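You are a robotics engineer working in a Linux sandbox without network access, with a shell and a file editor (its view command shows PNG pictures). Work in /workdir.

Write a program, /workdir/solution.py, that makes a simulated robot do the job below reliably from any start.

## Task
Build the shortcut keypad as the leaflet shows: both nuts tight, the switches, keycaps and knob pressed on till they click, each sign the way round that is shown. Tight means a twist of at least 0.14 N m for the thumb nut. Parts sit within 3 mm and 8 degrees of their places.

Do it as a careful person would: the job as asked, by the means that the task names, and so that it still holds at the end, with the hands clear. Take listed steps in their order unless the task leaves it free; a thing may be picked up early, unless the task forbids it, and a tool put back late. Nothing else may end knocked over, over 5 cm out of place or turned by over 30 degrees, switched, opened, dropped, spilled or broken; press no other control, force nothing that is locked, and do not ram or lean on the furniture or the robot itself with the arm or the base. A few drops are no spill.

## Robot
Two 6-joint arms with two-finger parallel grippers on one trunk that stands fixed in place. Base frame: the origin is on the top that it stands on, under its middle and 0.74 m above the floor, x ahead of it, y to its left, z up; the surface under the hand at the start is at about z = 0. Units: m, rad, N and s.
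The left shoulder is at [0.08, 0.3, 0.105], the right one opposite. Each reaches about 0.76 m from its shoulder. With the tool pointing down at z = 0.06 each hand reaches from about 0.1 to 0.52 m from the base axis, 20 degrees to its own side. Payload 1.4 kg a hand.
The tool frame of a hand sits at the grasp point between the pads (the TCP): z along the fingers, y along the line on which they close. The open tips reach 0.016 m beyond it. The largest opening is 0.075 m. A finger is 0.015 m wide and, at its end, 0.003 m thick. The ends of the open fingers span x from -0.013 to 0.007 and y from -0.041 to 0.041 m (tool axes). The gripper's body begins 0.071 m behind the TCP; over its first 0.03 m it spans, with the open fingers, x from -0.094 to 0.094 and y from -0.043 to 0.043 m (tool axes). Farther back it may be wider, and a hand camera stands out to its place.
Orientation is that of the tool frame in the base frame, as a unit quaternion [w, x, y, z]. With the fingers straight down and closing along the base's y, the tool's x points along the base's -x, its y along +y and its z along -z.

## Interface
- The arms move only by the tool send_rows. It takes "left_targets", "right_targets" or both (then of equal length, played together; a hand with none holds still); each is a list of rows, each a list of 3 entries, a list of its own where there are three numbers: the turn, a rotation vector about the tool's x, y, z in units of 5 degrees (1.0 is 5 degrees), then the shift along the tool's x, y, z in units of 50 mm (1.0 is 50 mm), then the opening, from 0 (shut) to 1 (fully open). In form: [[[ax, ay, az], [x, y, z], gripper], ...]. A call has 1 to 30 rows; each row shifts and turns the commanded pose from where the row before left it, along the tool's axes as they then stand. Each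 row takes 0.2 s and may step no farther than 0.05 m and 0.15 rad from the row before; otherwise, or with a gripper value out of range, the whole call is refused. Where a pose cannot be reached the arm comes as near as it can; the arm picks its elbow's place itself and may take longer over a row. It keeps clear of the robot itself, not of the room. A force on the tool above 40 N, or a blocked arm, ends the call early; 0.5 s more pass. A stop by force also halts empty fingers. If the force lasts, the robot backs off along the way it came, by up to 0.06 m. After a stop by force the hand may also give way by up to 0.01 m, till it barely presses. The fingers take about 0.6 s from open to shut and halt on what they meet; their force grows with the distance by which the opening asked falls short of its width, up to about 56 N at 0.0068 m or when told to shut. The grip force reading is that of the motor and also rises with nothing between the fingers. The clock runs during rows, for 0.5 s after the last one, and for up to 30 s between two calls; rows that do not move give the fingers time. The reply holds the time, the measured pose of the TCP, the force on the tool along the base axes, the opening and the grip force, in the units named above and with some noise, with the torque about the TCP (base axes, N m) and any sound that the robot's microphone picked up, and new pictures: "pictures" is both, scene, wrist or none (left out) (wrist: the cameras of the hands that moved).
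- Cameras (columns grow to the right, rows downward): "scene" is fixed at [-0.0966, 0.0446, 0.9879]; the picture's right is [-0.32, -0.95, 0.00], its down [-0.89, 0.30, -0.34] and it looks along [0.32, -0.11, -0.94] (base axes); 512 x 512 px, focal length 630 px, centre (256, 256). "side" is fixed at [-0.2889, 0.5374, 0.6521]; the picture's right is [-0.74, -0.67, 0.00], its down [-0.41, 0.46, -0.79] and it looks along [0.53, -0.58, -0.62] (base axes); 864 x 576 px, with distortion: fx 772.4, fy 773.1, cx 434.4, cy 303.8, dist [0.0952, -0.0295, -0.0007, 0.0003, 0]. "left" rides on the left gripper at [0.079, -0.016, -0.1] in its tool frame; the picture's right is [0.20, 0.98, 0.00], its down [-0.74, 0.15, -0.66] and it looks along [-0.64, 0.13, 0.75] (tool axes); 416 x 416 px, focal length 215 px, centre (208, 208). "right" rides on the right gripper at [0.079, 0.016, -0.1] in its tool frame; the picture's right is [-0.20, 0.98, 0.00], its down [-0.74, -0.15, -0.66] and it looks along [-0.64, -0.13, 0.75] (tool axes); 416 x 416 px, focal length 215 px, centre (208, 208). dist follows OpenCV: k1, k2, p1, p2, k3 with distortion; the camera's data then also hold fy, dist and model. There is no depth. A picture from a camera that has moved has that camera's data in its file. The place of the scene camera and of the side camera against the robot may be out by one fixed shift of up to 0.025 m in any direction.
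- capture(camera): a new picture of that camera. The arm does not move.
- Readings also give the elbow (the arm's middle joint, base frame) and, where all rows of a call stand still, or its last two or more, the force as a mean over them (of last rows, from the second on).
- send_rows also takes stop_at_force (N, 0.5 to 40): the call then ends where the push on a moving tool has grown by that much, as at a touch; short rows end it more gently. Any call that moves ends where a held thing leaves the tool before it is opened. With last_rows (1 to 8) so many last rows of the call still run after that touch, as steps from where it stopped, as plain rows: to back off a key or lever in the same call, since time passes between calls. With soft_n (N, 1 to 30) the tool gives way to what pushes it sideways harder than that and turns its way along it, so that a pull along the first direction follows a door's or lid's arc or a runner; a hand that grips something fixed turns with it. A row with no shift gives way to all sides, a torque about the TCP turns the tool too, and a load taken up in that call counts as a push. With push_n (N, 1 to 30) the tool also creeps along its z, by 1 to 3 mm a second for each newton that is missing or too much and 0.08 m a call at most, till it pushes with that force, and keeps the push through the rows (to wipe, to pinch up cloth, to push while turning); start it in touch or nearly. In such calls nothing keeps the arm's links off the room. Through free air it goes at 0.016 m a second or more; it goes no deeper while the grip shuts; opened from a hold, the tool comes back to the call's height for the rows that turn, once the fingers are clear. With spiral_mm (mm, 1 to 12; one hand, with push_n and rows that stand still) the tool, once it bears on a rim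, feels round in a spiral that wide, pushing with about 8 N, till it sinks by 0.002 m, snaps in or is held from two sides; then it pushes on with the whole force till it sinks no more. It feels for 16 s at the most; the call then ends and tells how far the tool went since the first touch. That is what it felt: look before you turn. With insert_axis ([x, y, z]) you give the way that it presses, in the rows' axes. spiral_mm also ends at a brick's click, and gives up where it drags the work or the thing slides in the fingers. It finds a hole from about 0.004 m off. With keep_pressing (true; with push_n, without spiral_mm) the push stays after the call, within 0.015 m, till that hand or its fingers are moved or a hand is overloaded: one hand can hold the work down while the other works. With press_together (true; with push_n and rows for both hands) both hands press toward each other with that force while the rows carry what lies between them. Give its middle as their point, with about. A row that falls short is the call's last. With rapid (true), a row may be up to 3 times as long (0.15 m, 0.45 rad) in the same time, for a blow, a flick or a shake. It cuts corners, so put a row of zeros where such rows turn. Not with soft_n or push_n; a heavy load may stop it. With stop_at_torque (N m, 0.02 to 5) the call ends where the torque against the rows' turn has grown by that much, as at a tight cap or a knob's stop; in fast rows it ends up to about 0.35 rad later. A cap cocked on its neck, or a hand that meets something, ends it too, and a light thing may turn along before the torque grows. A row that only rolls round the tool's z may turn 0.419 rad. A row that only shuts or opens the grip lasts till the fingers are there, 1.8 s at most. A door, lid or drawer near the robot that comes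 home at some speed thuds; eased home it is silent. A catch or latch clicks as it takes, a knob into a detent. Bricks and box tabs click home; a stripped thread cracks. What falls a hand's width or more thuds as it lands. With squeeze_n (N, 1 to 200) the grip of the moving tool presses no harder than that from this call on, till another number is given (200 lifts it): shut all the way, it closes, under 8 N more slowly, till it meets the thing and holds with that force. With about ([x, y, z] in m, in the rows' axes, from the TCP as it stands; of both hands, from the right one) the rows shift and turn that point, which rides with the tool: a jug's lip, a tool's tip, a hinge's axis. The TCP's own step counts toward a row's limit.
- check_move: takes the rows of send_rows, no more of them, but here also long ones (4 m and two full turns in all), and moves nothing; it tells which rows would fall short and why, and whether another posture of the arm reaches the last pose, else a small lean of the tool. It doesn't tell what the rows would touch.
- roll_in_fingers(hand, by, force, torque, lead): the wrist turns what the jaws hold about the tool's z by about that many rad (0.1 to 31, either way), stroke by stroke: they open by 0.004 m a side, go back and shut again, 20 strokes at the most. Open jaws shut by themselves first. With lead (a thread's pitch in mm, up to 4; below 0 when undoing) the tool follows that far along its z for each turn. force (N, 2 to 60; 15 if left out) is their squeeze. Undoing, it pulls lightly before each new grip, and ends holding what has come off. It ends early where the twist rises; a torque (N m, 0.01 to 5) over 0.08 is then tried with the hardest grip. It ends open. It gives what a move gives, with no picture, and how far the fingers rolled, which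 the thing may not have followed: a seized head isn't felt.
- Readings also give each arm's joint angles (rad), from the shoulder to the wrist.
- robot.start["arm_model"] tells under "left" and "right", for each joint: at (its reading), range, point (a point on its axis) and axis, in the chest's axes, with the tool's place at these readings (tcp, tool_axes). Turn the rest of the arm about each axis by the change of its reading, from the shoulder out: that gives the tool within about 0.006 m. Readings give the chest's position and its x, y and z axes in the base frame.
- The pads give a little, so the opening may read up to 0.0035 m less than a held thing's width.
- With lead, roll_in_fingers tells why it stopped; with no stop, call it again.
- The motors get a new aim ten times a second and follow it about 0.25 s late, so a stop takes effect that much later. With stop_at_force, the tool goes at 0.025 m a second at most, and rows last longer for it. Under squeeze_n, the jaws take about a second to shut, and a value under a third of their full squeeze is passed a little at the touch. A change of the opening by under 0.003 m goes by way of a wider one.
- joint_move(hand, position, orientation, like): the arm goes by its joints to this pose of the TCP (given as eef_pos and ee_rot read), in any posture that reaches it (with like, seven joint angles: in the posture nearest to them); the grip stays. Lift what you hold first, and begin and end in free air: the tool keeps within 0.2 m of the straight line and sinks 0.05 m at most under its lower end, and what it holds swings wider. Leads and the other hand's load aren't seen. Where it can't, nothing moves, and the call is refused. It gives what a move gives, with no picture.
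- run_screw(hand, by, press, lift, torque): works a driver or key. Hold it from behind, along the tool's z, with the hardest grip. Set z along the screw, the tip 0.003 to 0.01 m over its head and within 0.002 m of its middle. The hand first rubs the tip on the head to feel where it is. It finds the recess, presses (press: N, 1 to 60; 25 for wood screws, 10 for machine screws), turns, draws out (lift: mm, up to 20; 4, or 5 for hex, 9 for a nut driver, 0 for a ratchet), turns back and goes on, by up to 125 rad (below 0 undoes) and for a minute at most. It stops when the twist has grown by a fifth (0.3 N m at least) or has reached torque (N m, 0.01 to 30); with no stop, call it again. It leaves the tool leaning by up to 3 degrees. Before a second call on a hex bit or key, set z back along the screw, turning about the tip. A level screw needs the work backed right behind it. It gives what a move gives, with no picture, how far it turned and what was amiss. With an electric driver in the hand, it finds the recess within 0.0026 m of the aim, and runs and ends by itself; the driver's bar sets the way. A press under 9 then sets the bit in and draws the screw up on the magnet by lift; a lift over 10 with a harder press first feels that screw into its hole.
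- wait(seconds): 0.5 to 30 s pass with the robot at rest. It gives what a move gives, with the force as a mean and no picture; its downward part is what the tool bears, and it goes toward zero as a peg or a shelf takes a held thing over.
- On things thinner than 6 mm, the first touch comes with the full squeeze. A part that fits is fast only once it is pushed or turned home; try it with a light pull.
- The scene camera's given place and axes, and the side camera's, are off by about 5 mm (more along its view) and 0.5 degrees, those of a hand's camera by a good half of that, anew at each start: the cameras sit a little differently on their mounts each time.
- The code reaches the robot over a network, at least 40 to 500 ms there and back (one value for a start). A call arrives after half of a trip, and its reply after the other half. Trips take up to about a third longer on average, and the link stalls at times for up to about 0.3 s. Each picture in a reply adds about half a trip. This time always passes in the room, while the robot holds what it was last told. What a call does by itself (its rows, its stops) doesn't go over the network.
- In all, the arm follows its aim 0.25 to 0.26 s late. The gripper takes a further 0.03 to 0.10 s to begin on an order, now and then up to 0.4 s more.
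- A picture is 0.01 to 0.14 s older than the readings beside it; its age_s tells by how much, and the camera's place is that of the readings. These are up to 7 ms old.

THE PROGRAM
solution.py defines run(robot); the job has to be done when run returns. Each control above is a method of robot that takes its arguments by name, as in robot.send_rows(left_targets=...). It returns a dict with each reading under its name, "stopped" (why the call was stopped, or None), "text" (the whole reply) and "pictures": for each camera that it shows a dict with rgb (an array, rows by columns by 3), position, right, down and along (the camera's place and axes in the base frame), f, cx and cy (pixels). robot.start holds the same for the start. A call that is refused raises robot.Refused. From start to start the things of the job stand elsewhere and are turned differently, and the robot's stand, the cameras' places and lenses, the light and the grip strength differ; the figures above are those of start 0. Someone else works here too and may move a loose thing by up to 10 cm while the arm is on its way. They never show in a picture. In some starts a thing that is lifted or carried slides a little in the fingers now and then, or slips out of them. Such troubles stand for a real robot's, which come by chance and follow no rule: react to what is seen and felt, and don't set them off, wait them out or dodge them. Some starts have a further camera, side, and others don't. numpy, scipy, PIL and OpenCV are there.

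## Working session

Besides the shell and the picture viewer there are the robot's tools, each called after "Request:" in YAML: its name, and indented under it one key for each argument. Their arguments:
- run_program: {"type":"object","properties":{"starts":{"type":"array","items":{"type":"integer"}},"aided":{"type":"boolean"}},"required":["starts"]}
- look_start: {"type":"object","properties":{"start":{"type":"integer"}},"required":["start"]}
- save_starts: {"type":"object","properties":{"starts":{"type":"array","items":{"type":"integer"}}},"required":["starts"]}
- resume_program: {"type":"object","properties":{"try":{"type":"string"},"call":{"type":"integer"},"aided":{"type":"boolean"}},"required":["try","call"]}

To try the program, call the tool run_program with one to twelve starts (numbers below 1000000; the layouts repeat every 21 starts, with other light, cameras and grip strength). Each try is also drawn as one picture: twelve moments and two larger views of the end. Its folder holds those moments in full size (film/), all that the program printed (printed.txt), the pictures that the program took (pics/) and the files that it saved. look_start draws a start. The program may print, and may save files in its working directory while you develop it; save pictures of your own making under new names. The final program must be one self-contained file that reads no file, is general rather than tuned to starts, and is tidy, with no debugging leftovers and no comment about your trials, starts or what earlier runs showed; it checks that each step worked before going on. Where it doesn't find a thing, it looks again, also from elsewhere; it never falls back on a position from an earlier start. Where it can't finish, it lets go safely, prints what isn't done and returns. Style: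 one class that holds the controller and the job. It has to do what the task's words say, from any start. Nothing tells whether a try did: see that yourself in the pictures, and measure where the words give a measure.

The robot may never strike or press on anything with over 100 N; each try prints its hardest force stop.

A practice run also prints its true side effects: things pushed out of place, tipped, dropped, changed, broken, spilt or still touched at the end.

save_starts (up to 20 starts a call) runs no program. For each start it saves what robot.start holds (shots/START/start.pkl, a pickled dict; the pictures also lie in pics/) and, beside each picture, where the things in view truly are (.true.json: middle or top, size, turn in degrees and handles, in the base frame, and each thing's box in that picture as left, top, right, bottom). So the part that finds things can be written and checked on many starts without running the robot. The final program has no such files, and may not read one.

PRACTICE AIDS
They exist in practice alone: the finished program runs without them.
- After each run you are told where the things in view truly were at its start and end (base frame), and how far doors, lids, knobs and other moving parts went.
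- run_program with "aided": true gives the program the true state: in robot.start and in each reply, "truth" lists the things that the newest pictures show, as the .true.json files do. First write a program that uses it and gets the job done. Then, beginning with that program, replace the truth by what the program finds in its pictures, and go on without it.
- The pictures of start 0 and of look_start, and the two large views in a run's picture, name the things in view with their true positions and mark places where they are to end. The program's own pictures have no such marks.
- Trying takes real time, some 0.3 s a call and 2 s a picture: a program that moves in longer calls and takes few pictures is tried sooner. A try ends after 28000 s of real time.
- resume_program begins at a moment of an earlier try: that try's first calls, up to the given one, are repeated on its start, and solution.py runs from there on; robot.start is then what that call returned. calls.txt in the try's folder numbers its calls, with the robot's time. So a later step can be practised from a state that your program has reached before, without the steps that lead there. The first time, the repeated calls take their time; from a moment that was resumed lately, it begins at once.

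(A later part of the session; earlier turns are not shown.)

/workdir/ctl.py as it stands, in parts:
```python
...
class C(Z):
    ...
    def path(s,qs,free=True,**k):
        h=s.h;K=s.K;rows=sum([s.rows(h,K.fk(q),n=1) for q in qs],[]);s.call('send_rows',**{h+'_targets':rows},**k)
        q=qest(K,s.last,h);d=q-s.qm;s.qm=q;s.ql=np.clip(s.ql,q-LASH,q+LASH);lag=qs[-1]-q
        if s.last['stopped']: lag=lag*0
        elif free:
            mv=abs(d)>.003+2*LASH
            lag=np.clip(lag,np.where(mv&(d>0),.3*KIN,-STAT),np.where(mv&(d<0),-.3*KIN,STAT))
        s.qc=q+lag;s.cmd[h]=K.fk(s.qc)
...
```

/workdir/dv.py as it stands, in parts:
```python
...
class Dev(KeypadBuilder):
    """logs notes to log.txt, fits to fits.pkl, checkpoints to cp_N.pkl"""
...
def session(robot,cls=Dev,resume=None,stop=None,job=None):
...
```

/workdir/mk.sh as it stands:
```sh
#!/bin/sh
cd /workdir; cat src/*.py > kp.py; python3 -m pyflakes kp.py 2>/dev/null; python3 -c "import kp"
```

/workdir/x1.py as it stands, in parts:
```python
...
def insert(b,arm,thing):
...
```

```bash
cd /workdir; cat src/60_handle.py
```

```text
    # ------------------------------------------------------------------ watching the keypad and the hand

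    def keypad_shape(self, eye, floor, pivot=np.eye(4)):
        """The edges of the keypad, as far as it is built, that lie above a height and can be seen from a point.
        They are given in a frame on the keypad."""
        shapes = []
        for thing in self.things:
            if thing.slot is not None:
                shape = thing.shape.reshape(-1, 4, 3) @ thing.slot[:3, :3].T
                shape[:, 0] += thing.slot[:3, 3]
                points, shown = carry(self.base.pose, shape[:, 0]), shape[:, 0, 2] > floor
                for other in self.things:
                    if other is not thing and other.pose is not None:
                        box = inv(other.pose @ level(*other.kind.middle))
                        start, way = carry(box, points), (eye - points) @ box[:3, :3].T
                        near, far = np.sort([(side * other.kind.half - start) / way for side in (-1, 1)], 0)
                        shown &= near.max(1).clip(0) > far.min(1)
                shape[:, 0] -= pivot[:3, 3]
                shapes.append(shape[shown].reshape(-1, 12))
        return np.vstack(shapes)

    def place_keypad(self, pose):
        for thing in self.things:
            if thing.slot is not None:
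                thing.pose = pose @ thing.slot

    def watch_keypad(self, view, reach=0, depth=0.2):
        """Fits the keypad's topmost layer to a picture, from up to so many mm aside and in depth; gives whether
        it is there."""
        floor = max(thing.kind.seat for thing in self.things[:3] if thing.slot is not None)
        pivot = level((inv(self.base.pose) @ view.tool)[0, 3], 0, PLATE.seat + PLATE.top)
        shape = self.keypad_shape(view.camera[:3, 3], floor + MM, pivot)
        if len(shape) < 20:
            return False
        x, y, z, yaw = grid(span(reach, 1.5), span(reach, 1.5), span(depth, 3), span(reach / 4, 1.5))
        poses = levelled(self.base.pose @ pivot) @ level(x * MM, y * MM, z * MM * (depth > 1), yaw * DEG)
        pose, score = self.search([view], shape, poses, [2, 2, depth, 0.4, 0.3, 1], 1.2)
        self.note('keypad', score, untwist(inv(self.base.pose @ pivot) @ pose) / np.repeat([MM, DEG], 3), view, shape, pose)
        if score > 0.22:
            self.place_keypad(pose @ inv(pivot))
        return score > 0.22

    def visit_keypad(self, arm, tool, depth=0.2):
        """Goes to a pose over the keypad, given in the keypad's frame, and measures the keypad from there."""
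        for _ in range(3):
            view = self.travel(arm, self.above(arm, self.base.pose @ tool)[0], look=True)
            if arm.load:
                self.watch_load(view)
            if self.watch_keypad(view, 7.5, depth) or self.watch_keypad(view, 12, 4):
                return view
            whole = Record(**{**vars(self.base), 'shape': self.keypad_shape(self.base.pose[:3, 3] + [0, 0, 0.3], 0)})
            if not self.locate(whole):
                break
            self.place_keypad(whole.pose)
        raise Stuck('the keypad is nowhere to be seen')

    def measure_studs(self, arm, tool):
        """Measures the keypad with an empty hand: from its middle, where both studs show, and from a pose where
        a long part will hide them."""
        arm.opening = 1.0
        middle = frame(tool[:3, :3], [*tool[:2, 0] * 0.02, tool[2, 3] + 0.01])
        views = [self.visit_keypad(arm, middle, 3), self.move(arm, self.base.pose @ tool, look=True)]
        floor = 14 * MM if self.board.slot is None else BOARD.seat + MM
        shape = self.keypad_shape(views[0].camera[:3, 3], floor)
        pose = self.track(views, shape, levelled(self.base.pose), [3, 3, 3, 0.6, 0.6, 1], (2, 2, 1.5, 1.5))
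        self.note('studs', untwist(inv(self.base.pose) @ pose) / np.repeat([MM, DEG], 3), pose[2, 3] / MM, views[0], shape, pose)
        self.place_keypad(self.track(views[1:], shape, pose, [1, 1, 0.2, 0.1, 0.1, 0.1], (1.5, 1.5)))
        self.note('studs', untwist(inv(pose) @ self.base.pose) / np.repeat([MM, DEG], 3), views[1], shape, self.base.pose)

    def watch_load(self, view, trusted=False):
        """Fits the held part to a picture; it may have slid along the fingers or swung between the pads.  A small
        shift is taken for the picture's own error, unless that is trusted."""
        arm = view.arm
        thing, across = arm.load, level(yaw=heading(inv(arm.hold)))
        pose, long = view.tool @ arm.hold @ across, arm.load.kind.long
        shape = (thing.shape.reshape(-1, 4, 3) @ across[:3, :3]).reshape(-1, 12)
        z, roll, pitch = grid(span(5, 1), span(6 * long, 2), span(8 * long, 2))
        pads = level(*(inv(pose) @ view.tool @ level(PAD, 0, TIP - 3 * MM))[:3, 3])
        poses = pose @ pads @ twist(np.c_[0 * z, 0 * z, z * MM, roll * DEG, pitch * DEG, 0 * z]) @ inv(pads)
        spread = [2, 1, 3, 3, 3, 2] if long else [0.4, 0.3, 1.5, 0.5, 0.7, 0.7]
        fitted, score = self.search([view], shape, poses, spread)
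        change = inv(pose @ pads) @ fitted @ pads
        self.note('load', score, untwist(change) / np.repeat([MM, DEG], 3), view, shape, fitted)
        if norm(change[:3, 3]) < 1.5 * MM and not trusted:
            change = frame(change[:3, :3] if long else np.eye(3), [0, 0, 0])
        thing.pose = pose @ pads @ change @ inv(across @ pads)
        arm.hold = inv(view.tool) @ thing.pose

    @staticmethod
    def deeper(view, pose, depth):
        """The shift that takes a pose so much farther down along the line of sight."""
        sight = (pose - view.camera)[:3, 3]
        return level(*sight * depth / -sight[2])

    # ------------------------------------------------------------------ picking up and putting down

    def tips(self, arm):
        """A frame on the tool at the lowest corner of its fingers."""
        corners = self.hand_points(arm.gap)[:8]
        return level(*corners[carry(self.tool(arm), corners)[:, 2].argmin()])

    def pick(self, thing, plan):
        """Looks at a part from close by and grips it.  Gives False if it has to be planned anew."""
        arm, kind, planned = plan.arm, thing.kind, thing.pose
        arm.opening = (kind.width + OPENING) / FULL_GAP
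        view = self.travel(arm, self.above(arm, backed(planned @ plan.grasp, HOVER))[0], look=True)
        if not self.confirm(thing, view):
            thing.tried.append(planned @ plan.grasp)
            self.locate(thing)
            return False
        turned = untwist(inv(planned) @ thing.pose)[3:] / [5, 5, 20]
        if thing.kind is not kind or abs(turned).max() > DEG:
            return False
        thing.tried.append(thing.pose @ plan.grasp)
        if not self.in_reach(arm, thing.pose @ plan.grasp, {}, MM):
            return False
        view = self.straddle(thing, plan, view)
        spread = [2, 2, 2 if kind is PLATE else 0.3, *([2, 1, 1] if kind.long else [0.1, 0.1, 3])]
        pose, score = self.search([view], thing.shape, thing.pose @ level(*grid(span(3, 1), span(3, 1)) * MM), spread)
        self.note('before', score, untwist(inv(thing.pose) @ pose) / np.repeat([MM, DEG], 3), view, thing.shape, pose)
        if score < 0.15:
            raise Mishap('the %s is not between the fingers' % thing.name)
        self.grip(arm, 0, squeeze_n=40)
        self.note('gap', arm.gap / MM, (inv(view.tool) @ pose - plan.hold)[:3, 3] / MM)
        if abs(arm.gap - kind.width + MM) > 2.5 * MM:
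            raise Mishap('the fingers missed the %s' % thing.name)
        arm.load, arm.hold = thing, self.settled(inv(view.tool) @ pose, plan.hold, kind)
        thing.tried = []
        self.move(arm, backed(view.tool, HOVER), pace=0.5)
        return True

    def straddle(self, thing, plan, view):
        """Brings the open fingers down beside a part, feeling how deep it lies; gives a picture from there."""
        arm, kind = plan.arm, thing.kind
        clear = backed(thing.pose @ plan.grasp, min(kind.top - kind.tips + 6 * MM, 15 * MM))
        self.move(arm, clear)
        self.trim(arm, np.eye(4), clear, 2 * MM, band=4 * MM)
        self.move(arm, backed(thing.pose @ plan.grasp, 3 * MM), pace=0.3)
        if kind is not PLATE:
            floor = thing.pose @ level(kind.handle, 0, kind.floor)
            sunk = self.descend(arm, self.tips(arm), floor[2, 3], 15 * MM)
            if abs(sunk) > 9 * MM:
                raise Mishap('the fingers do not come down beside the %s' % thing.name)
            thing.pose = self.deeper(view, floor, sunk) @ thing.pose
            self.sink(arm, np.eye(4), (thing.pose @ plan.grasp)[2, 3])
        grasp = thing.pose @ plan.grasp
        grasp = level(z=max(-(grasp @ self.tips(arm))[2, 3], 0) * (kind is PLATE)) @ grasp
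        self.trim(arm, np.eye(4), grasp, 1.5 * MM, band=(0.9 if kind is SWITCH else 1.5) * MM, lever=kind.half[0])
        return self.send(arm, [arm.aim], free=False, look=True)

    @staticmethod
    def settled(found, planned, kind):
        """Where a part comes to lie in the hand when the pads have centred it and set it straight."""
        handle = level(kind.handle, 0, kind.tips + 4 * MM) if kind is not PLATE else level(inv(planned)[0, 3])
        shift = (found @ handle - planned @ handle)[:3, 3] * [1, 0, 1]
        return frame(np.eye(3), shift) @ planned

    def release(self, arm, room=10 * MM):
        """Takes the push off and opens the fingers."""
        arm.load, arm.opening = None, min((arm.gap + room) / FULL_GAP, 1)
        self.send(arm, [arm.motor], free=False)

    def withdraw(self, arm):
        self.move(arm, backed(self.tool(arm), 25 * MM), pace=0.4)

    def set_down(self, thing, goal, arm):
        """Puts the held part on the table."""
        tool = goal @ inv(arm.hold)
        self.travel(arm, self.above(arm, tool, 15 * MM)[0])
        self.press(arm, tool, 6)
        self.send(arm, [arm.motor], free=False)
        self.let_fall(arm)
        if goal[2, 2] < 0.5:
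            vars(thing).update(vars(thing.forms[0]))
        self.release(arm)
        self.withdraw(arm)

    def let_fall(self, arm):
        """Takes the held part to lie on the table beneath the hand."""
        middle = self.tool(arm) @ arm.hold @ level(*arm.load.kind.middle)
        arm.load.pose = at_height(levelled(middle), 0)

    # ------------------------------------------------------------------ putting parts on the keypad

    def touch(self, arm, spot, gap=0.0):
        """Brings the empty fingertips down on a spot of the keypad, whose depth a picture leaves in doubt;
        gives whether they have met it at about the right height."""
        arm.opening = gap / FULL_GAP
        view = self.visit_keypad(arm, at_height(spot, max(LOOKOUT, spot[2, 3] + 18 * MM)) @ inv(TIPS))
        goal = self.base.pose @ spot
        self.hover(arm, TIPS, goal, 8 * MM, pace=0.5)
        self.trim(arm, TIPS, goal, 1.2 * MM, 8 * MM, 4 * MM)
        sunk = self.descend(arm, TIPS, goal[2, 3], 7 * MM)
        if abs(sunk) < 7 * MM:
            self.place_keypad(self.deeper(view, goal, sunk) @ self.base.pose)
        return abs(sunk) < 7 * MM

    def held(self, arm):
        """The pose of the held part on the keypad."""
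        return inv(self.base.pose) @ self.tool(arm) @ arm.hold

    def bear(self, arm, pose, force, aside=(0, 0), **options):
        """Presses the held part toward a pose on the keypad."""
        tool = self.base.pose @ pose @ inv(arm.hold)
        view = self.press(arm, tool, force, aside=self.base.pose[:2, :2] @ aside, **options)
        self.note('bear', force, untwist(inv(pose) @ self.held(arm)) / np.repeat([MM, DEG], 3), self.reply[arm.name + '_wrist_force'][2])
        return view

    def align(self, arm, pose):
        """Brings the held part's leading point to where it would sink onto a pose on the keypad."""
        kind = arm.load.kind
        lead, rise = arm.hold @ level(kind.lead), (8 if kind.long else 6) * MM
        view = self.hover(arm, lead, self.base.pose @ pose, rise, pace=0.5, look=not kind.long)
        if view:
            arm.load.pose = view.tool @ arm.hold
            self.watch_keypad(view)
        self.trim(arm, lead, self.base.pose @ pose, 0.4 * MM, rise, 0.4 * rise, kind.lever)
        self.note('aligned', untwist(inv(pose) @ self.held(arm) @ level(kind.lead)) / np.repeat([MM, DEG], 3))

    def slide_in(self, arm, aim, way):
        """Dips one corner of a leaning switch into its hole, slides it into the hole's corner and sets it
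        upright; gives whether it has gone in."""
        leaning = at_height(aim, SWITCH.entry)
        leaning[:3, :3] = turn(np.cross([0, 0, LEAN], [*way, 0])) @ aim[:3, :3]
        self.align(arm, level(*way * -2.4 * MM) @ leaning)
        self.sink(arm, arm.hold, (self.base.pose @ leaning)[2, 3], 2)
        self.bear(arm, at_height(leaning, 23 * MM), 1.5, 3 * way)
        self.bear(arm, at_height(aim, 22 * MM), 1, 0.5 * way)
        self.bear(arm, level(*self.held(arm)[:2, 3], aim[2, 3], heading(aim)), SWITCH.force)
        return 'snap' in self.sounds or self.held(arm)[2, 3] + GIVE * SWITCH.force < 22 * MM

    def slip_on(self, arm, aim):
        """Lowers the held part over its stud, stem or shaft for as long as it follows; gives whether it has
        gone on."""
        kind = arm.load.kind
        entry = at_height(aim, kind.entry) @ twist([kind.lead, 0, 0, 0, kind.dip, 0])
        self.align(arm, entry)
        sunk = self.descend(arm, arm.hold @ level(kind.lead), (self.base.pose @ entry)[2, 3], 4 * MM)
        self.note('sunk', untwist(inv(entry) @ self.held(arm) @ level(kind.lead)) / np.repeat([MM, DEG], 3))
        if sunk < 2.5 * MM and kind not in (CAP, KNOB):
            return False
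        if kind.long:
            return self.thread(arm)
        self.bear(arm, level(*self.held(arm)[:2, 3], kind.seat, heading(aim)), kind.force)
        return self.held(arm)[2, 3] < kind.entry - 4 * MM if kind is NUT else 'snap' in self.sounds

    def thread(self, arm):
        """Lowers a long part that has found one stud, and swings it from side to side till the other end has
        found its own; gives whether both ends have gone down."""
        kind, lead = arm.load.kind, level(arm.load.kind.lead)

        def lower(height, force):
            pose = at_height(levelled(self.held(arm) @ lead), height) @ inv(lead)
            self.watch_load(self.bear(arm, pose, force, look=True))
            self.note('ends', carry(self.held(arm), np.outer(STUDS, [MM, 0, 0])).ravel() / MM)
            return carry(self.held(arm), np.outer(STUDS, [MM, 0, 0]))[:, 2].max() < height + 5 * MM

        for swing in (0.03, 0.045, 0.06, 0):
            if lower(kind.entry - 10 * MM, 1):
                return lower(kind.seat, kind.force)
            if swing:
                spin = np.linalg.solve(self.jacobian(arm, arm.link, arm.hold @ lead), [0, 0, 0, 0, 0, swing])
                self.send(arm, arm.aim + np.outer(np.sin(np.linspace(0, 4 * np.pi, 29)), spin), free=False)
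        return False

    @staticmethod
    def likeliest(misses, sight, bias):
        """The likeliest spot for a part's hole that misses have not ruled out.  Pictures leave most doubt along
        the camera's line of sight, and a bias along it."""
        spots = grid(span(4.5, 0.25), span(4.5, 0.25)).T
        chance = (1 + ((spots[:, 0] - bias) / 3) ** 2 + (spots[:, 1] / 2) ** 2) ** -3
        spots = spots @ turn([0, 0, -sight])[:2, :2] * MM
        for spot, weight in misses:
            chance *= 1 - weight * np.exp(-0.5 * (norm(spots - spot, axis=1) / (0.7 * MM)) ** 2)
        return spots[chance.argmax()]

    def mount(self, thing, slot, arm):
        """Brings the held part over its place and offers it, a little aside each time, till it goes in."""
        kind, lookout = thing.kind, at_height(slot, LOOKOUT) @ inv(arm.hold)
        if kind.long:
            self.watch_load(self.travel(arm, self.above(arm, self.base.pose @ lookout)[0], look=True), trusted=True)
        else:
            self.visit_keypad(arm, lookout)
        self.sounds, misses = [], []
        for way in np.tile(DIAGONALS, (4 if kind.long else 2, 1)):
            spot = self.likeliest(misses, heading(lookout), kind is BOARD)
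            aim = level(*spot) @ slot
            if self.slide_in(arm, aim, way) if kind is SWITCH else self.slip_on(arm, aim):
                break
            misses += [(spot, 0.35), (((self.held(arm) - slot) @ level(kind.lead))[:2, 3], 0.85)]
            self.send(arm, [arm.motor], free=False)
            clear = level(*self.held(arm)[:2, 3], kind.entry + 8 * MM, heading(slot))
            self.watch_load(self.move(arm, self.base.pose @ clear @ inv(arm.hold), look=True, pace=0.3))
        else:
            raise Mishap('the %s does not go in' % thing.name)
        if kind.long and self.shove is not None: self.bear(arm, self.held(arm), 0.5, self.shove)  # DEV
        self.send(arm, [arm.motor], free=False)
        self.note('eased', untwist(inv(slot) @ self.held(arm)) / np.repeat([MM, DEG], 3), 'tool', lookout[:2, :2].T @ ((self.held(arm) - slot) @ level(kind.lead))[:2, 3] / MM, self.sounds)
        self.release(arm)
        thing.slot, thing.pose = slot, self.base.pose @ slot
        self.withdraw(arm)
        self.note('left', self.sounds)

    def press_home(self, thing):
        """Presses on a part of the keypad with the fingertips; gives whether it stood as high as it should."""
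        spots = level(thing.x, 0, thing.kind.seat + thing.kind.top, np.arange(0, 360, 15) * DEG)
        tools, verdicts = self.base.pose @ spots @ inv(TIPS), {}
        options = [(cost + (arm is not self.busy) + 3 * abs(spot[1, 0]), arm, spot, tool) for arm in self.arms
                   for cost, spot, tool in zip(self.effort(arm, thing, tools, -thing.kind.width), spots, tools)]
        for cost, arm, spot, tool in sorted(options, key=lambda option: option[0]):
            if cost < np.inf and self.in_reach(arm, tool, verdicts, 3 * MM):
                met = self.touch(arm, spot)
                if met:
                    self.press(arm, self.tool(arm), thing.kind.force + 2)
                    self.send(arm, [arm.motor], free=False)
                self.withdraw(arm)
                self.note('pressed', thing.name, met, self.clicks, self.sounds)
                return met
        raise Stuck('no hand can press on the %s' % thing.name)

    def make_fast(self, thing):
        """Presses parts home, the latest first, till each has clicked and none has sprung out again.  Switches
        spring out where the nuts clamp the plate off its middle, so these are eased while the switch sets it right."""
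        fitted = [other for other in self.things[5:] if other.slot is not None]
        uppermost = list({other.x: other for other in fitted}.values())
        uppermost.sort(key=fitted.index, reverse=True)
        for attempt in range(6):
            if self.clicks >= len(fitted):
                self.sprung = False
                return
            nuts = self.nuts if self.sprung and (thing.kind is SWITCH or attempt > 1) else []
            self.note('make_fast', self.clicks, len(fitted), len(nuts))
            for nut in nuts:
                self.loosen(nut)
            self.sprung, clicks = False, self.clicks
            astray = [other for other in uppermost if self.clicks < len(fitted) and not self.press_home(other)]
            if astray or (self.clicks == clicks and not self.sprung):
                other = (astray or uppermost)[0]
                other.slot, other.done, other.upset = None, False, True
                raise Mishap('the %s does not sit in its place' % other.name)
            for nut in nuts:
                self.tighten(nut)
        raise Stuck('the %s or one of its like keeps springing out' % thing.name)

    # ------------------------------------------------------------------ the nuts

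    def stroke_poses(self, nut, height, yaws):
        return self.base.pose @ level(nut.x, 0, height, yaws) @ inv(TIPS)

    def stroke_range(self, nut):
        """The arm with the longest run of turns, clockwise from above, in which it can work on a nut."""
        yaws, options = -np.arange(72) * 5 * DEG, []
        tools = self.stroke_poses(nut, 0.028, yaws)
        for arm in self.arms:
            joints, efforts = self.solve(arm, tools)[0], self.effort(arm, nut, tools, OPENING)
            for count, start in itertools.product((35, 28, 21, 14), range(0, 72, 2)):
                window = (start + np.arange(count)) % 72
                if abs(np.diff(joints[window, 5])).max() < 1:
                    cost = efforts[window].max() + 150 / count + (arm is not self.busy)
                    options.append((cost, arm, joints[window[::3]], yaws[start] + yaws[:count]))
        for cost, arm, path, window in sorted(options, key=lambda option: option[0]):
            self.make_way(arm)
            path = np.vstack([np.linspace(arm.aim, self.hub(arm, path[0]), 4)[1:], path])
            if cost < np.inf and self.allowed(arm, path) == len(path):
                self.note('window', arm.name, len(window), cost)
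                return arm, window
        raise Stuck('no hand can turn the %s' % nut.name)

    def sweep(self, arm, nut, height, yaws, **options):
        """Turns the hand about a nut."""
        joints = self.solve(arm, self.stroke_poses(nut, height, yaws))[0]
        ahead = np.tanh(np.gradient(joints, axis=0) / 0.01) * (SLIDE + BACKLASH)
        self.send(arm, (joints + ahead)[1:], **options)

    def turn_to(self, arm, nut, height, yaws, yaw, **options):
        """Turns the hand about a nut as fast as it goes; gives how far it has turned clockwise."""
        start = self.stroke_angle(arm, yaws)
        self.sweep(arm, nut, height, np.linspace(start, yaw, int(abs(yaw - start) / (22 * DEG)) + 2), rapid=True, **options)
        return start - self.stroke_angle(arm, yaws)

    def stroke_angle(self, arm, yaws):
        return yaws.mean() + wrap(heading(inv(self.base.pose) @ self.tool(arm) @ DOWN) - yaws.mean())

    def draw_tight(self, arm, nut, yaws):
        """Turns a nut on in small steps with a firm grip; gives whether the twist has reached its mark."""
        start, twists = min(yaws.mean() + 45 * DEG, yaws[0]), [0]
        self.turn_to(arm, nut, 0.030, yaws, start)
        self.grip(arm, 0, squeeze_n=40)
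        for yaw in np.arange(start, max(start - 100 * DEG, yaws[-1]) + 6 * DEG, -6 * DEG):
            self.sweep(arm, nut, 0.028, yaw - np.array([0, 3, 6]) * DEG, free=False)
            twists.append(self.reply[arm.name + '_ft_torque'][2])
            if np.mean(twists[-2:]) > TIGHT:
                break
        self.note('draw', np.array(twists) * 100, arm.gap / MM)
        self.release(arm, 12 * MM)
        return np.mean(twists[-2:]) > TIGHT

    def reach_round(self, nut):
        """Brings open fingers round a nut on its stud; gives the arm and the turns in which it can work."""
        arm, yaws = self.stroke_range(nut)
        if not self.touch(arm, level(nut.x, 0, nut.slot[2, 3] + NUT.top, yaws.mean())):
            nut.slot = nut.slot if nut.turned else None
            raise Mishap('the %s is not on its stud' % nut.name)
        over = self.stroke_poses(nut, 0.049, yaws.mean())
        self.move(arm, over, pace=0.3)
        self.grip(arm, NUT.width + 12 * MM)
        self.trim(arm, np.eye(4), over, 1.5 * MM, band=4 * MM)
        self.move(arm, self.stroke_poses(nut, 0.032, yaws.mean()), pace=0.5)
        return arm, yaws

    def tighten(self, nut):
        """Runs a nut down its stud stroke by stroke, and then draws it tight."""
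        arm, yaws = self.reach_round(nut)
        limit = nut.turned + 10
        while nut.turned < limit:
            height = max(0.032 - nut.turned * 0.5 * MM, 0.029)
            self.turn_to(arm, nut, height, yaws, yaws[0])
            self.grip(arm, 0, squeeze_n=10)
            if arm.gap < NUT.width - 5 * MM:
                nut.slot = nut.slot if nut.turned else None
                raise Mishap('the %s is not on its stud' % nut.name)
            nut.turned += self.turn_to(arm, nut, height, yaws, yaws[-1], free=False, stop_at_torque=0.1) / (2 * np.pi)
            stopped = self.reply['stopped']
            self.note('stroke', nut.turned, arm.gap / MM, self.reply[arm.name + '_ft_torque'][2] * 100, bool(stopped))
            self.release(arm, 12 * MM)
            if (stopped or nut.turned > 6.5) and self.draw_tight(arm, nut, yaws):
                nut.slot, nut.done = at_height(nut.slot, PLATE.seat + PLATE.top), True
                return self.withdraw(arm)
        raise Stuck('the %s does not get tight' % nut.name)

    def loosen(self, nut):
        """Turns a nut back by about half a turn."""
        arm, yaws = self.reach_round(nut)
        nut.done = False
        for _ in range(int(np.ceil(160 * DEG / np.ptp(yaws)))):
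            self.turn_to(arm, nut, 0.029, yaws, yaws[-1])
            self.grip(arm, 0, squeeze_n=40)
            self.turn_to(arm, nut, 0.029, yaws, yaws[0], free=False)
            self.release(arm, 12 * MM)
        self.withdraw(arm)
```

```bash
cd /workdir; cat src/70_job.py dv.py ed.py sm.py lv.sh
```

```text
    # ------------------------------------------------------------------ the job

    def bring(self, thing):
        """Takes one part from where it lies to its place, or one step nearer; gives whether it is there."""
        if thing.pose is None and not self.locate(thing):
            raise Stuck('the %s is nowhere to be seen' % thing.name)
        plan = self.plan(thing)
        slot = inv(self.base.pose) @ plan.goal
        if plan.final and thing.kind.long:
            self.measure_studs(plan.arm, at_height(slot, LOOKOUT) @ inv(plan.hold))
        elif plan.final:
            spot = level(thing.x, 0, thing.kind.entry, heading(slot @ inv(plan.hold) @ TIPS))
            self.touch(plan.arm, spot, 22 * MM * (thing.kind is SWITCH))
            self.withdraw(plan.arm)
        if not self.pick(thing, plan):
            return False
        if plan.final:
            self.mount(thing, slot, plan.arm)
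        else:
            self.set_down(thing, plan.goal, plan.arm)
        return plan.final

    def recover(self, thing):
        """After a mishap: puts down what is still held, or lets go and looks where the part has got to."""
        arm, thing.upset = self.busy, True
        if arm and arm.load and arm.gap > thing.kind.width - 5 * MM:
            self.withdraw(arm)
            spots = self.free_spots(thing)
            return self.set_down(thing, spots[self.effort(arm, thing, spots @ inv(arm.hold), 6 * MM).argmin()], arm)
        if arm:
            if arm.load:
                self.let_fall(arm)
            self.release(arm, max(thing.kind.width + 10 * MM - arm.gap, 0))
            self.withdraw(arm)
        if thing.slot is None:
            self.locate(thing)

    def fit(self, thing):
        """Takes a part one step further, and fastens it once it is in its place."""
        if thing.slot is not None or self.bring(thing):
            if thing.kind is NUT:
                self.tighten(thing)
            elif not thing.kind.long:
                self.make_fast(thing)
            thing.done = True

    def build(self):
        """Works on the first part that isn't done till there is none, and tries again after mishaps."""
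        tries, upset = Counter(), None
        while upset or not all(thing.done for thing in self.things):
            thing = upset or next(thing for thing in self.things if not thing.done)
            if not tries[thing.name]: self.note('checkpoint', thing.name)  # DEV
            tries[thing.name] += 1
            if tries[thing.name] > 20:
                raise Stuck('the %s could not be fitted' % thing.name)
            try:
                self.recover(thing) if upset else self.fit(thing)
                upset = None
                if all(other.done for other in self.things):
                    self.stand_clear()
                    self.things[-1].done = self.clicks >= len(self.things[5:])
            except Mishap as mishap:
                self.note('MISHAP', str(mishap)[:110], self.sounds)
                print('Trying again:', mishap)
                upset = thing

    def stand_clear(self):
        """Puts down or lets go of what is held, and takes the hand away."""
        arm = self.busy
        if arm and arm.load:
            self.recover(arm.load)
        elif arm and self.tool(arm)[2, 3] < LOOKOUT + TIP:
            self.release(arm)
            self.withdraw(arm)
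        if self.busy:
            self.travel(self.busy, PARK)

    def work(self):
        try:
            if not self.views:  # DEV
              self.survey()
              self.calibrate()
              self.find_parts()
            self.build()
        except (Stuck, Mishap) as trouble:
            self.note('STUCK', trouble)
            print('Stopped:', trouble)
        try:
            self.stand_clear()
        except (Stuck, Mishap) as trouble:
            print('The hands are not clear:', trouble)
        missing = [thing.name for thing in self.things if not thing.done]
        print('Not done: ' + ', '.join(missing) if missing else 'The keypad is built.')
        self.note('DONE' if not missing else 'FAILED')


def run(robot):
    KeypadBuilder(robot).work()
import os
for k in('OMP_NUM_THREADS','OPENBLAS_NUM_THREADS'): os.environ[k]='1'
import sys,pickle,glob,time; sys.path.insert(0,'/workdir')
from kp import *
import kp
cv2.setNumThreads(1)
np.set_printoptions(suppress=True,linewidth=220,precision=1)
class Tap:
    """logs every call"""
    def __init__(s,r): s.r=r;s.start=r.start;s.Refused=r.Refused;s.log=[('start',{},r.start)]
    def __getattr__(s,n):
        def f(**k):
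            r=getattr(s.r,n)(**k);s.log.append((n,k,r));return r
        return f
def pack(v): return Record(**{**vars(v),'image':v.image.astype(np.uint8)})
def save(b,name='state.pkl',**extra):
    d={k:v for k,v in vars(b).items() if k not in('robot','reply','views')};d['views']=[pack(v) for v in b.views];d.update(extra);pickle.dump(d,open(name,'wb'))
def restore(run,name='state.pkl',cls=None):
    b=object.__new__(cls or KeypadBuilder);vars(b).update(pickle.load(open((glob.glob('/workdir/runs/'+run)+glob.glob('/workdir/st/'+run))[0]+'/'+name,'rb')))
    for v in b.views+getattr(b,'close',[]): v.image=v.image.astype(np.float32)
    return b
KINDS=dict(base=BASE,board=BOARD,plate=PLATE,nut=NUT,switch=SWITCH,keycap=CAP,knob=KNOB)
def rekind(b):
    new=leaflet()
    for n in new:
        t=[t for t in b.things if t.name==n.name][0];k=[f.kind for f in t.forms].index(t.kind) if hasattr(t,'forms') else 0
        vars(n).update({a:v for a,v in vars(t).items() if a in('pose','slot','done','upset','turned','tried')},**vars(n.forms[min(k,len(n.forms)-1)]))
    for a in b.arms:
        if a.load: a.load=[n for n in new if n.name==a.load.name][0]
    b.things=new;b.base,b.board,b.plate=new[:3];b.nuts=new[3:5]
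    for k,v in dict(rear=level(.6),clicks=0,table=((.26,0),(.32,.7))).items(): vars(b).setdefault(k,v)
    return b
def fmt(x):
    if isinstance(x,np.ndarray): return '['+' '.join('%.1f'%v for v in x.ravel())+']'
    if isinstance(x,(float,np.floating)): return '%.2f'%x if abs(x)<1 else '%.1f'%x
    return str(x)
class Dev(KeypadBuilder):
    """logs notes to log.txt, fits to fits.pkl, checkpoints to cp_N.pkl"""
    calls0=0;stop=None;cur='';limit=1700
    def calls(s): return s.calls0+len(s.robot.log)-1
    def note(s,*w):
        if w[0]=='short?' and not w[1]: return
        if w[0]=='checkpoint':
            pickle.dump({**{k:v for k,v in vars(s).items() if k not in('robot','reply','views','fits')},'views':[Record(**{**vars(v),'image':None,'free':None}) for v in s.views],'calls0':s.calls()},open('cp_%s.pkl'%w[1].replace(' ','_'),'wb'))
            if not s.calls0 and w[1]=='board': save(s)
        k=[i for i,x in enumerate(w) if hasattr(x,'camera')]
        if k:
            v=w[k[0]];s.fits=getattr(s,'fits',[]);w,rest=w[:k[0]]+('#%d'%len(s.fits),),w[k[0]+1:]
            s.fits.append((w[0],s.calls(),Record(**{**vars(pack(v)),'arm':Record(name=v.arm.name,lens=v.arm.lens)}),*[np.array(x,np.float32) for x in rest],s.reply.get('truth')))
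        if w[0]=='checkpoint': s.cur=w[1]
        if w[0] in('ends','located','confirm','load','sunk','eased','MISHAP','gap','left','aligned'):
            key=s.cur.replace('first ','').replace('second ','').split()[0];me=[t for t in s.things if t.name==s.cur]
            T=[t for t in s.reply.get('truth') or [] if key in t['name']]
            if T and me and me[0].pose is not None:
                a=s.busy;p=(s.tool(a)[:3,3] if a else me[0].pose[:3,3]);t=min(T,key=lambda t:norm(np.array(t['centre'])-p))
                w=w+('| z%d-%d t%d'%(t['foot_top_z'][0]*1e3,t['foot_top_z'][1]*1e3,t['tilt']),)+((np.array(t['centre'][:2])*1e3,) if w[0]=='MISHAP' else ())
        if s.calls()>s.limit: raise KeyboardInterrupt
        open('log.txt','a').write('%d %.0fs '%(s.calls(),s.reply['clock'])+' '.join(map(fmt,w))+'\n')
        if w[0]=='checkpoint' and w[1]==s.stop: raise KeyboardInterrupt
def session(robot,cls=Dev,resume=None,stop=None,job=None):
    import traceback
    r=Tap(robot)
    if resume:
        b=object.__new__(cls);vars(b).update(pickle.load(open(glob.glob('/workdir/runs/'+resume[0])[0]+'/cp_%s.pkl'%resume[1],'rb')));rekind(b);b.robot=r;b.reply=robot.start
    else: b=cls(r)
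    b.stop=stop
    try: (job or cls.work)(b)
    except KeyboardInterrupt: pass
    except Exception as e: open('log.txt','a').write(traceback.format_exc());print('EXC',repr(e)[:200])
    finally:
        pickle.dump(getattr(b,'fits',[]),open('fits.pkl','wb'));pickle.dump([(n,k,{a:c for a,c in x.items() if a!='pictures'}) for n,k,x in r.log],open('log.pkl','wb'));print('cpu %.0f'%time.process_time())
def sub(f,a,b):
    f='/workdir/src/'+f;s=open(f).read(); assert s.count(a)==1,(f,s.count(a),a); open(f,'w').write(s.replace(a,b))
def method(f,name,new):
    """replace a method (with its decorator) by new text"""
    import re
    f='/workdir/src/'+f;s=open(f).read();m=re.search(r'(    @staticmethod\n)?    def %s\(.*?\n(?=\n    (def |@|# ---)|\n\ndef |\Z)'%name,s,re.S);assert m,name
    open(f,'w').write(s[:m.start()]+(new.strip('\n')+'\n' if new else '')+s[m.end()+(not new):])
# sm.py 'run*' : calls per step, mishaps, sounds
import sys,glob,re
for r in sorted(glob.glob('runs/'+sys.argv[1])):
    try: L=open(r+'/log.txt').read().split('\n')
    except: continue
    out=[];last=None
    rows=[l for l in L if re.match(r'\d+ \d+s ',l)]
    if not rows: continue
    cps=[(i,int(l.split()[0]),' '.join(l.split()[3:])) for i,l in enumerate(rows) if l.split()[2]=='checkpoint']+[(len(rows),int(rows[-1].split()[0]),'end')]
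    for (i,c,n),(j,d,_) in zip(cps,cps[1:]):
        seg=rows[i:j];cnt=lambda k:sum(l.split()[2]==k for l in seg)
        n=n.split()[0][:4]+('' if len(n.split())<2 else n.split()[1][0])
        s='%s:%d'%(n,d-c)
        if cnt('aligned')>1: s+='h%d'%cnt('aligned')
        if cnt('plan')>1: s+='p%d'%cnt('plan')
        if cnt('MISHAP'): s+='M%d'%cnt('MISHAP')
        if any('pop' in l for l in seg): s+='POP'
        if d-c: out.append(s)
    print(r[5:],' '.join(out),'|',rows[-1].split()[0],'DONE' if 'DONE' in rows[-1] else ([l for l in L if l and not re.match(r'\d+ \d+s | ',l)] or [''])[-1][:70])
#!/bin/sh
# lv.sh run [grep -v pattern]
for r in runs/$1; do echo "== $r"; grep -v -E "trim|^ |${2:-xxx}" $r/log.txt | sed 's/-0\.0/0/g; s/ 0\.0\b/ 0/g' | cut -c1-130; done
```

```bash
cd /workdir; ./mk.sh; cat g6.py; (timeout 400 python g6.py 053_start76 053_start79 053_start80 > o1.txt 2>&1 &) ; timeout 400 python g6.py 053_start84 053_start85 053_start95; sleep 5; cat o1.txt; python sm.py '053*'
```

```text
# offline find_parts on saved surveys
from dv import *
from multiprocessing import Pool
def one(d):
    b=restore(d.split('/')[-1]);n=KeypadBuilder.__new__(KeypadBuilder);vars(n).update(vars(b));b=n
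    T=getattr(b,'T',None) or pickle.load(open(d+'/log.pkl','rb'))[0][2]['truth']
    if isinstance(T,dict): T=list(T.values())
    b.things=leaflet();b.base,b.board,b.plate=b.things[:3];b.base.slot=np.eye(4);b.fixtures=[];b.table=(.26,0),(.32,.7);b.clutter=cKDTree(np.empty((0,2)))
    b.rear=level(.6);b.locate=lambda t:False
    try: b.find_parts()
    except Stuck as e: return d+' '+str(e)
    out=[];low=[]
    for t in b.things:
        key=t.name.replace('first ','').replace('second ','').split()[0]
        U=[u for u in T if key in u['name']]
        if t.pose is None: out.append(t.name+' MISSING');continue
        e=min(norm(np.array(u['centre'][:2])-t.pose[:2,3]) for u in U) if U else -1
        if e>.03: out.append('%s WRONG %.0f %.2f'%(t.name,e*1e3,t.sure))
        if t.sure<.3: low.append('%s %.2f'%(t.name,t.sure))
    ex=[]
    for t in []:
        F=[f for f in b.find(t,b.views,near) if t.pose is None or norm((f.pose-t.pose)[:2,3])>.02]
        if F and t.name!='second nut': f=max(F,key=lambda f:f.sure);ex.append('%s %.2f/%.2f@%.0f,%.0f'%(t.name,f.sure,getattr(t,'sure',0),f.pose[0,3]*1e3,(f.pose-b.plate.pose)[1,3]*1e3))
    return '%s %s low %s rear %.0f maxx %.0f'%(d[5:],out,low,b.rear[0,3]*1e3,max(((t.pose-b.rear)[:2,3]@b.rear[:2,0])*1e3 for t in b.things[3:] if t.pose is not None))
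if __name__=='__main__':
    D=[p[:-10] for a in sys.argv[1:] for p in sorted(glob.glob('runs/'+a+'/state.pkl'))]
    with Pool(2) as p:
        for r in p.imap(one,D): print(r,flush=True)
053_start84 [] low ['brown switch 0.26', 'knob 0.26'] rear 436 maxx -31
053_start85 [] low [] rear 501 maxx -48
053_start95 [] low [] rear 515 maxx -95
053_start76 [] low [] rear 442 maxx -54
053_start79 [] low [] rear 494 maxx -52
053_start80 [] low [] rear 475 maxx -86
053_start76 boar:50 plat:51 firsn:119 secon:412p10M10 | 662 kp.Stuck: the second nut could not be fitted
053_start77 boar:56 plat:55 firsn:103 secon:117 reds:34POP blues:31POP yells:34POP grees:31POP brows:42POP fastr:199POP tealk:48p2 orank:110p3M2 purpk:55p3 pinkk:38 creak:17 | 1000 
053_start78 boar:80h3 plat:51 firsn:110 secon:149p2 reds:33POP blues:46POP yells:37POP grees:97p3M1POP brows:40POP fastr:291POP tealk:35p2 | 999 
053_start79 boar:177h8p2 plat:52 firsn:123h2 secon:119 reds:43POP blues:31POP yells:38POP grees:46POP brows:39POP fastr:299POP | 997 
053_start80 boar:73h2 plat:338p10M9 | 441 kp.Stuck: the plate could not be fitted
053_start81 boar:86h4 plat:58 firsn:109 secon:163p2 reds:50POP blues:55p2POP yells:42POP grees:49h2POP brows:57h2POP fastr:295POP | 994 
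053_start83 boar:291h13p4M3 plat:47 firsn:126 secon:316p10M9 | 810 kp.Stuck: the second nut could not be fitted
053_start84 boar:550h46p5M5 | 580 kp.Stuck: the board is nowhere to be seen
053_start85 boar:54 plat:50 firsn:242p2 secon:397p10M10 | 773 kp.Stuck: the second nut could not be fitted
053_start88 boar:59 plat:49 firsn:111 secon:121h2 reds:36POP blues:49POP yells:36POP grees:35POP brows:34POP fastr:339POP tealk:67p3POP orank:19M1POP | 985 
053_start95 boar:102h10M1 | 132 Refused: row 1 steps farther than a row can; nothing moved
```

```bash
cd /workdir; python sm.py '04*' | cut -c1-220; python sm.py '05[0-24-9]*' | cut -c1-220
```

```text
040_start63 boar:31 plat:35 firsn:139 secon:84p3 | 319 kp.Mishap: the left arm was stopped: stopped in row 4 (left hand): the
040_start64 boar:12 | 42 kp.Mishap: the board slipped out of the fingers
040_start66 boar:123p2 | 153 kp.Mishap: the board does not go in
040_start74 boar:54 plat:15 | 99 kp.Mishap: the right arm was stopped: stopped in row 1 (right hand): t
041_start63  | 286 
042_start63  | 291 
043_start64 boar:34 plat:35 firsn:503p3M1 secon:206 reds:59POP blues:30POP yells:223p2M1POP grees:51 brows:45POP tealk:60p2 orank:31 purpk:29 pinkk:28 creak:34 knob:29 | 1427 
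043_start65 boar:34 plat:33 firsn:105 secon:173p2 reds:70 blues:71p2M1 yells:86 grees:57 brows:59p3POP tealk:194 orank:43 purpk:153p2 pinkk:80p2 creak:71p2 knob:61 | 1320 
043_start66 boar:44 plat:33 | 107 cv2.error: OpenCV(4.12.0) /io/opencv/modules/imgproc/src/imgwarp.cpp:1
043_start67 boar:323p3M2 plat:35 firsn:99 secon:238p10M10 | 725 kp.Stuck: the second nut could not be fitted
043_start68 boar:42 plat:27 firsn:120 secon:95 reds:47 blues:37POP yells:31 grees:34 brows:46p2 tealk:60p3M1 orank:45POP purpk:57p2M1POP pinkk:75p3M3 | 746 kp.Stuck: no hand can reach the pink keycap
043_start74 boar:45 plat:43p2 | 118 cv2.error: OpenCV(4.12.0) /io/opencv/modules/imgproc/src/imgwarp.cpp:1
045_start68  | 346 
046_start68  | 297 AssertionError
047_start68  | 239 kp.Mishap: the fingers missed the red switch
048_start68  | 272 kp.Mishap: the left arm was stopped: stopped in row 3 (left hand): the
049_start68  | 371 Refused: row 1 steps farther than a row can; nothing moved
050_start68  | 450 
051_start68  | 428 
052_start68 reds:56 brows:89p2 tealk:60POP | 493 
054_start68  | 240 IndexError: list index out of range
055_start68  | 473 
056_start68  | 404 Refused: row 1 steps farther than a row can; nothing moved
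057_start84  | 139 
```

```bash
cd /workdir; cat > solution.py <<'EOF'
import sys,os;sys.path.insert(0,'/workdir')
from dv import *
S=int(os.getcwd().split('start')[-1])
Dev.shove={105:(2,-2),106:(2,-2),107:(2,-2),108:(2,-2),117:(2,-2),110:(-2,-2),111:(-2,-2),112:(-2,-2),113:(0,-2.5),114:(0,-2.5)}.get(S)
Dev.limit=1300
def run(robot): session(robot)
EOF
cp -r src src_058; python fake.py 2>&1 | tail -3; cat fake.py
```

```text
# replay a run's survey offline:  b=replay(run)
from dv import *
import json
from PIL import Image
class Fake:
    Refused=RuntimeError
    def __init__(s,run):
        s.d=glob.glob('/workdir/runs/'+run)[0];s.L=pickle.load(open(s.d+'/log.pkl','rb'));s.i=0;s.P=sorted(glob.glob(s.d+'/pics/*.png'));s.log=[0]
        s.start=dict(s.L[0][2],pictures={n:s.pic(s.d+'/pics/000_%s.png'%n) for n in('left','right')});s.P=[p for p in s.P if '/000_' not in p]
    def pic(s,p): return dict(json.load(open(p[:-3]+'json')),rgb=np.array(Image.open(p).convert('RGB')))
    def send_rows(s,**k):
        s.i+=1;n,k0,r=s.L[s.i];r=dict(r)
        if k0.get('pictures')=='wrist': p=s.P.pop(0);r['pictures']={p.split('_')[-1][:-4]:s.pic(p)}
        return r
def replay(run):
    b=KeypadBuilder(Fake(run));b.survey();print(b.calibrate());return b
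```

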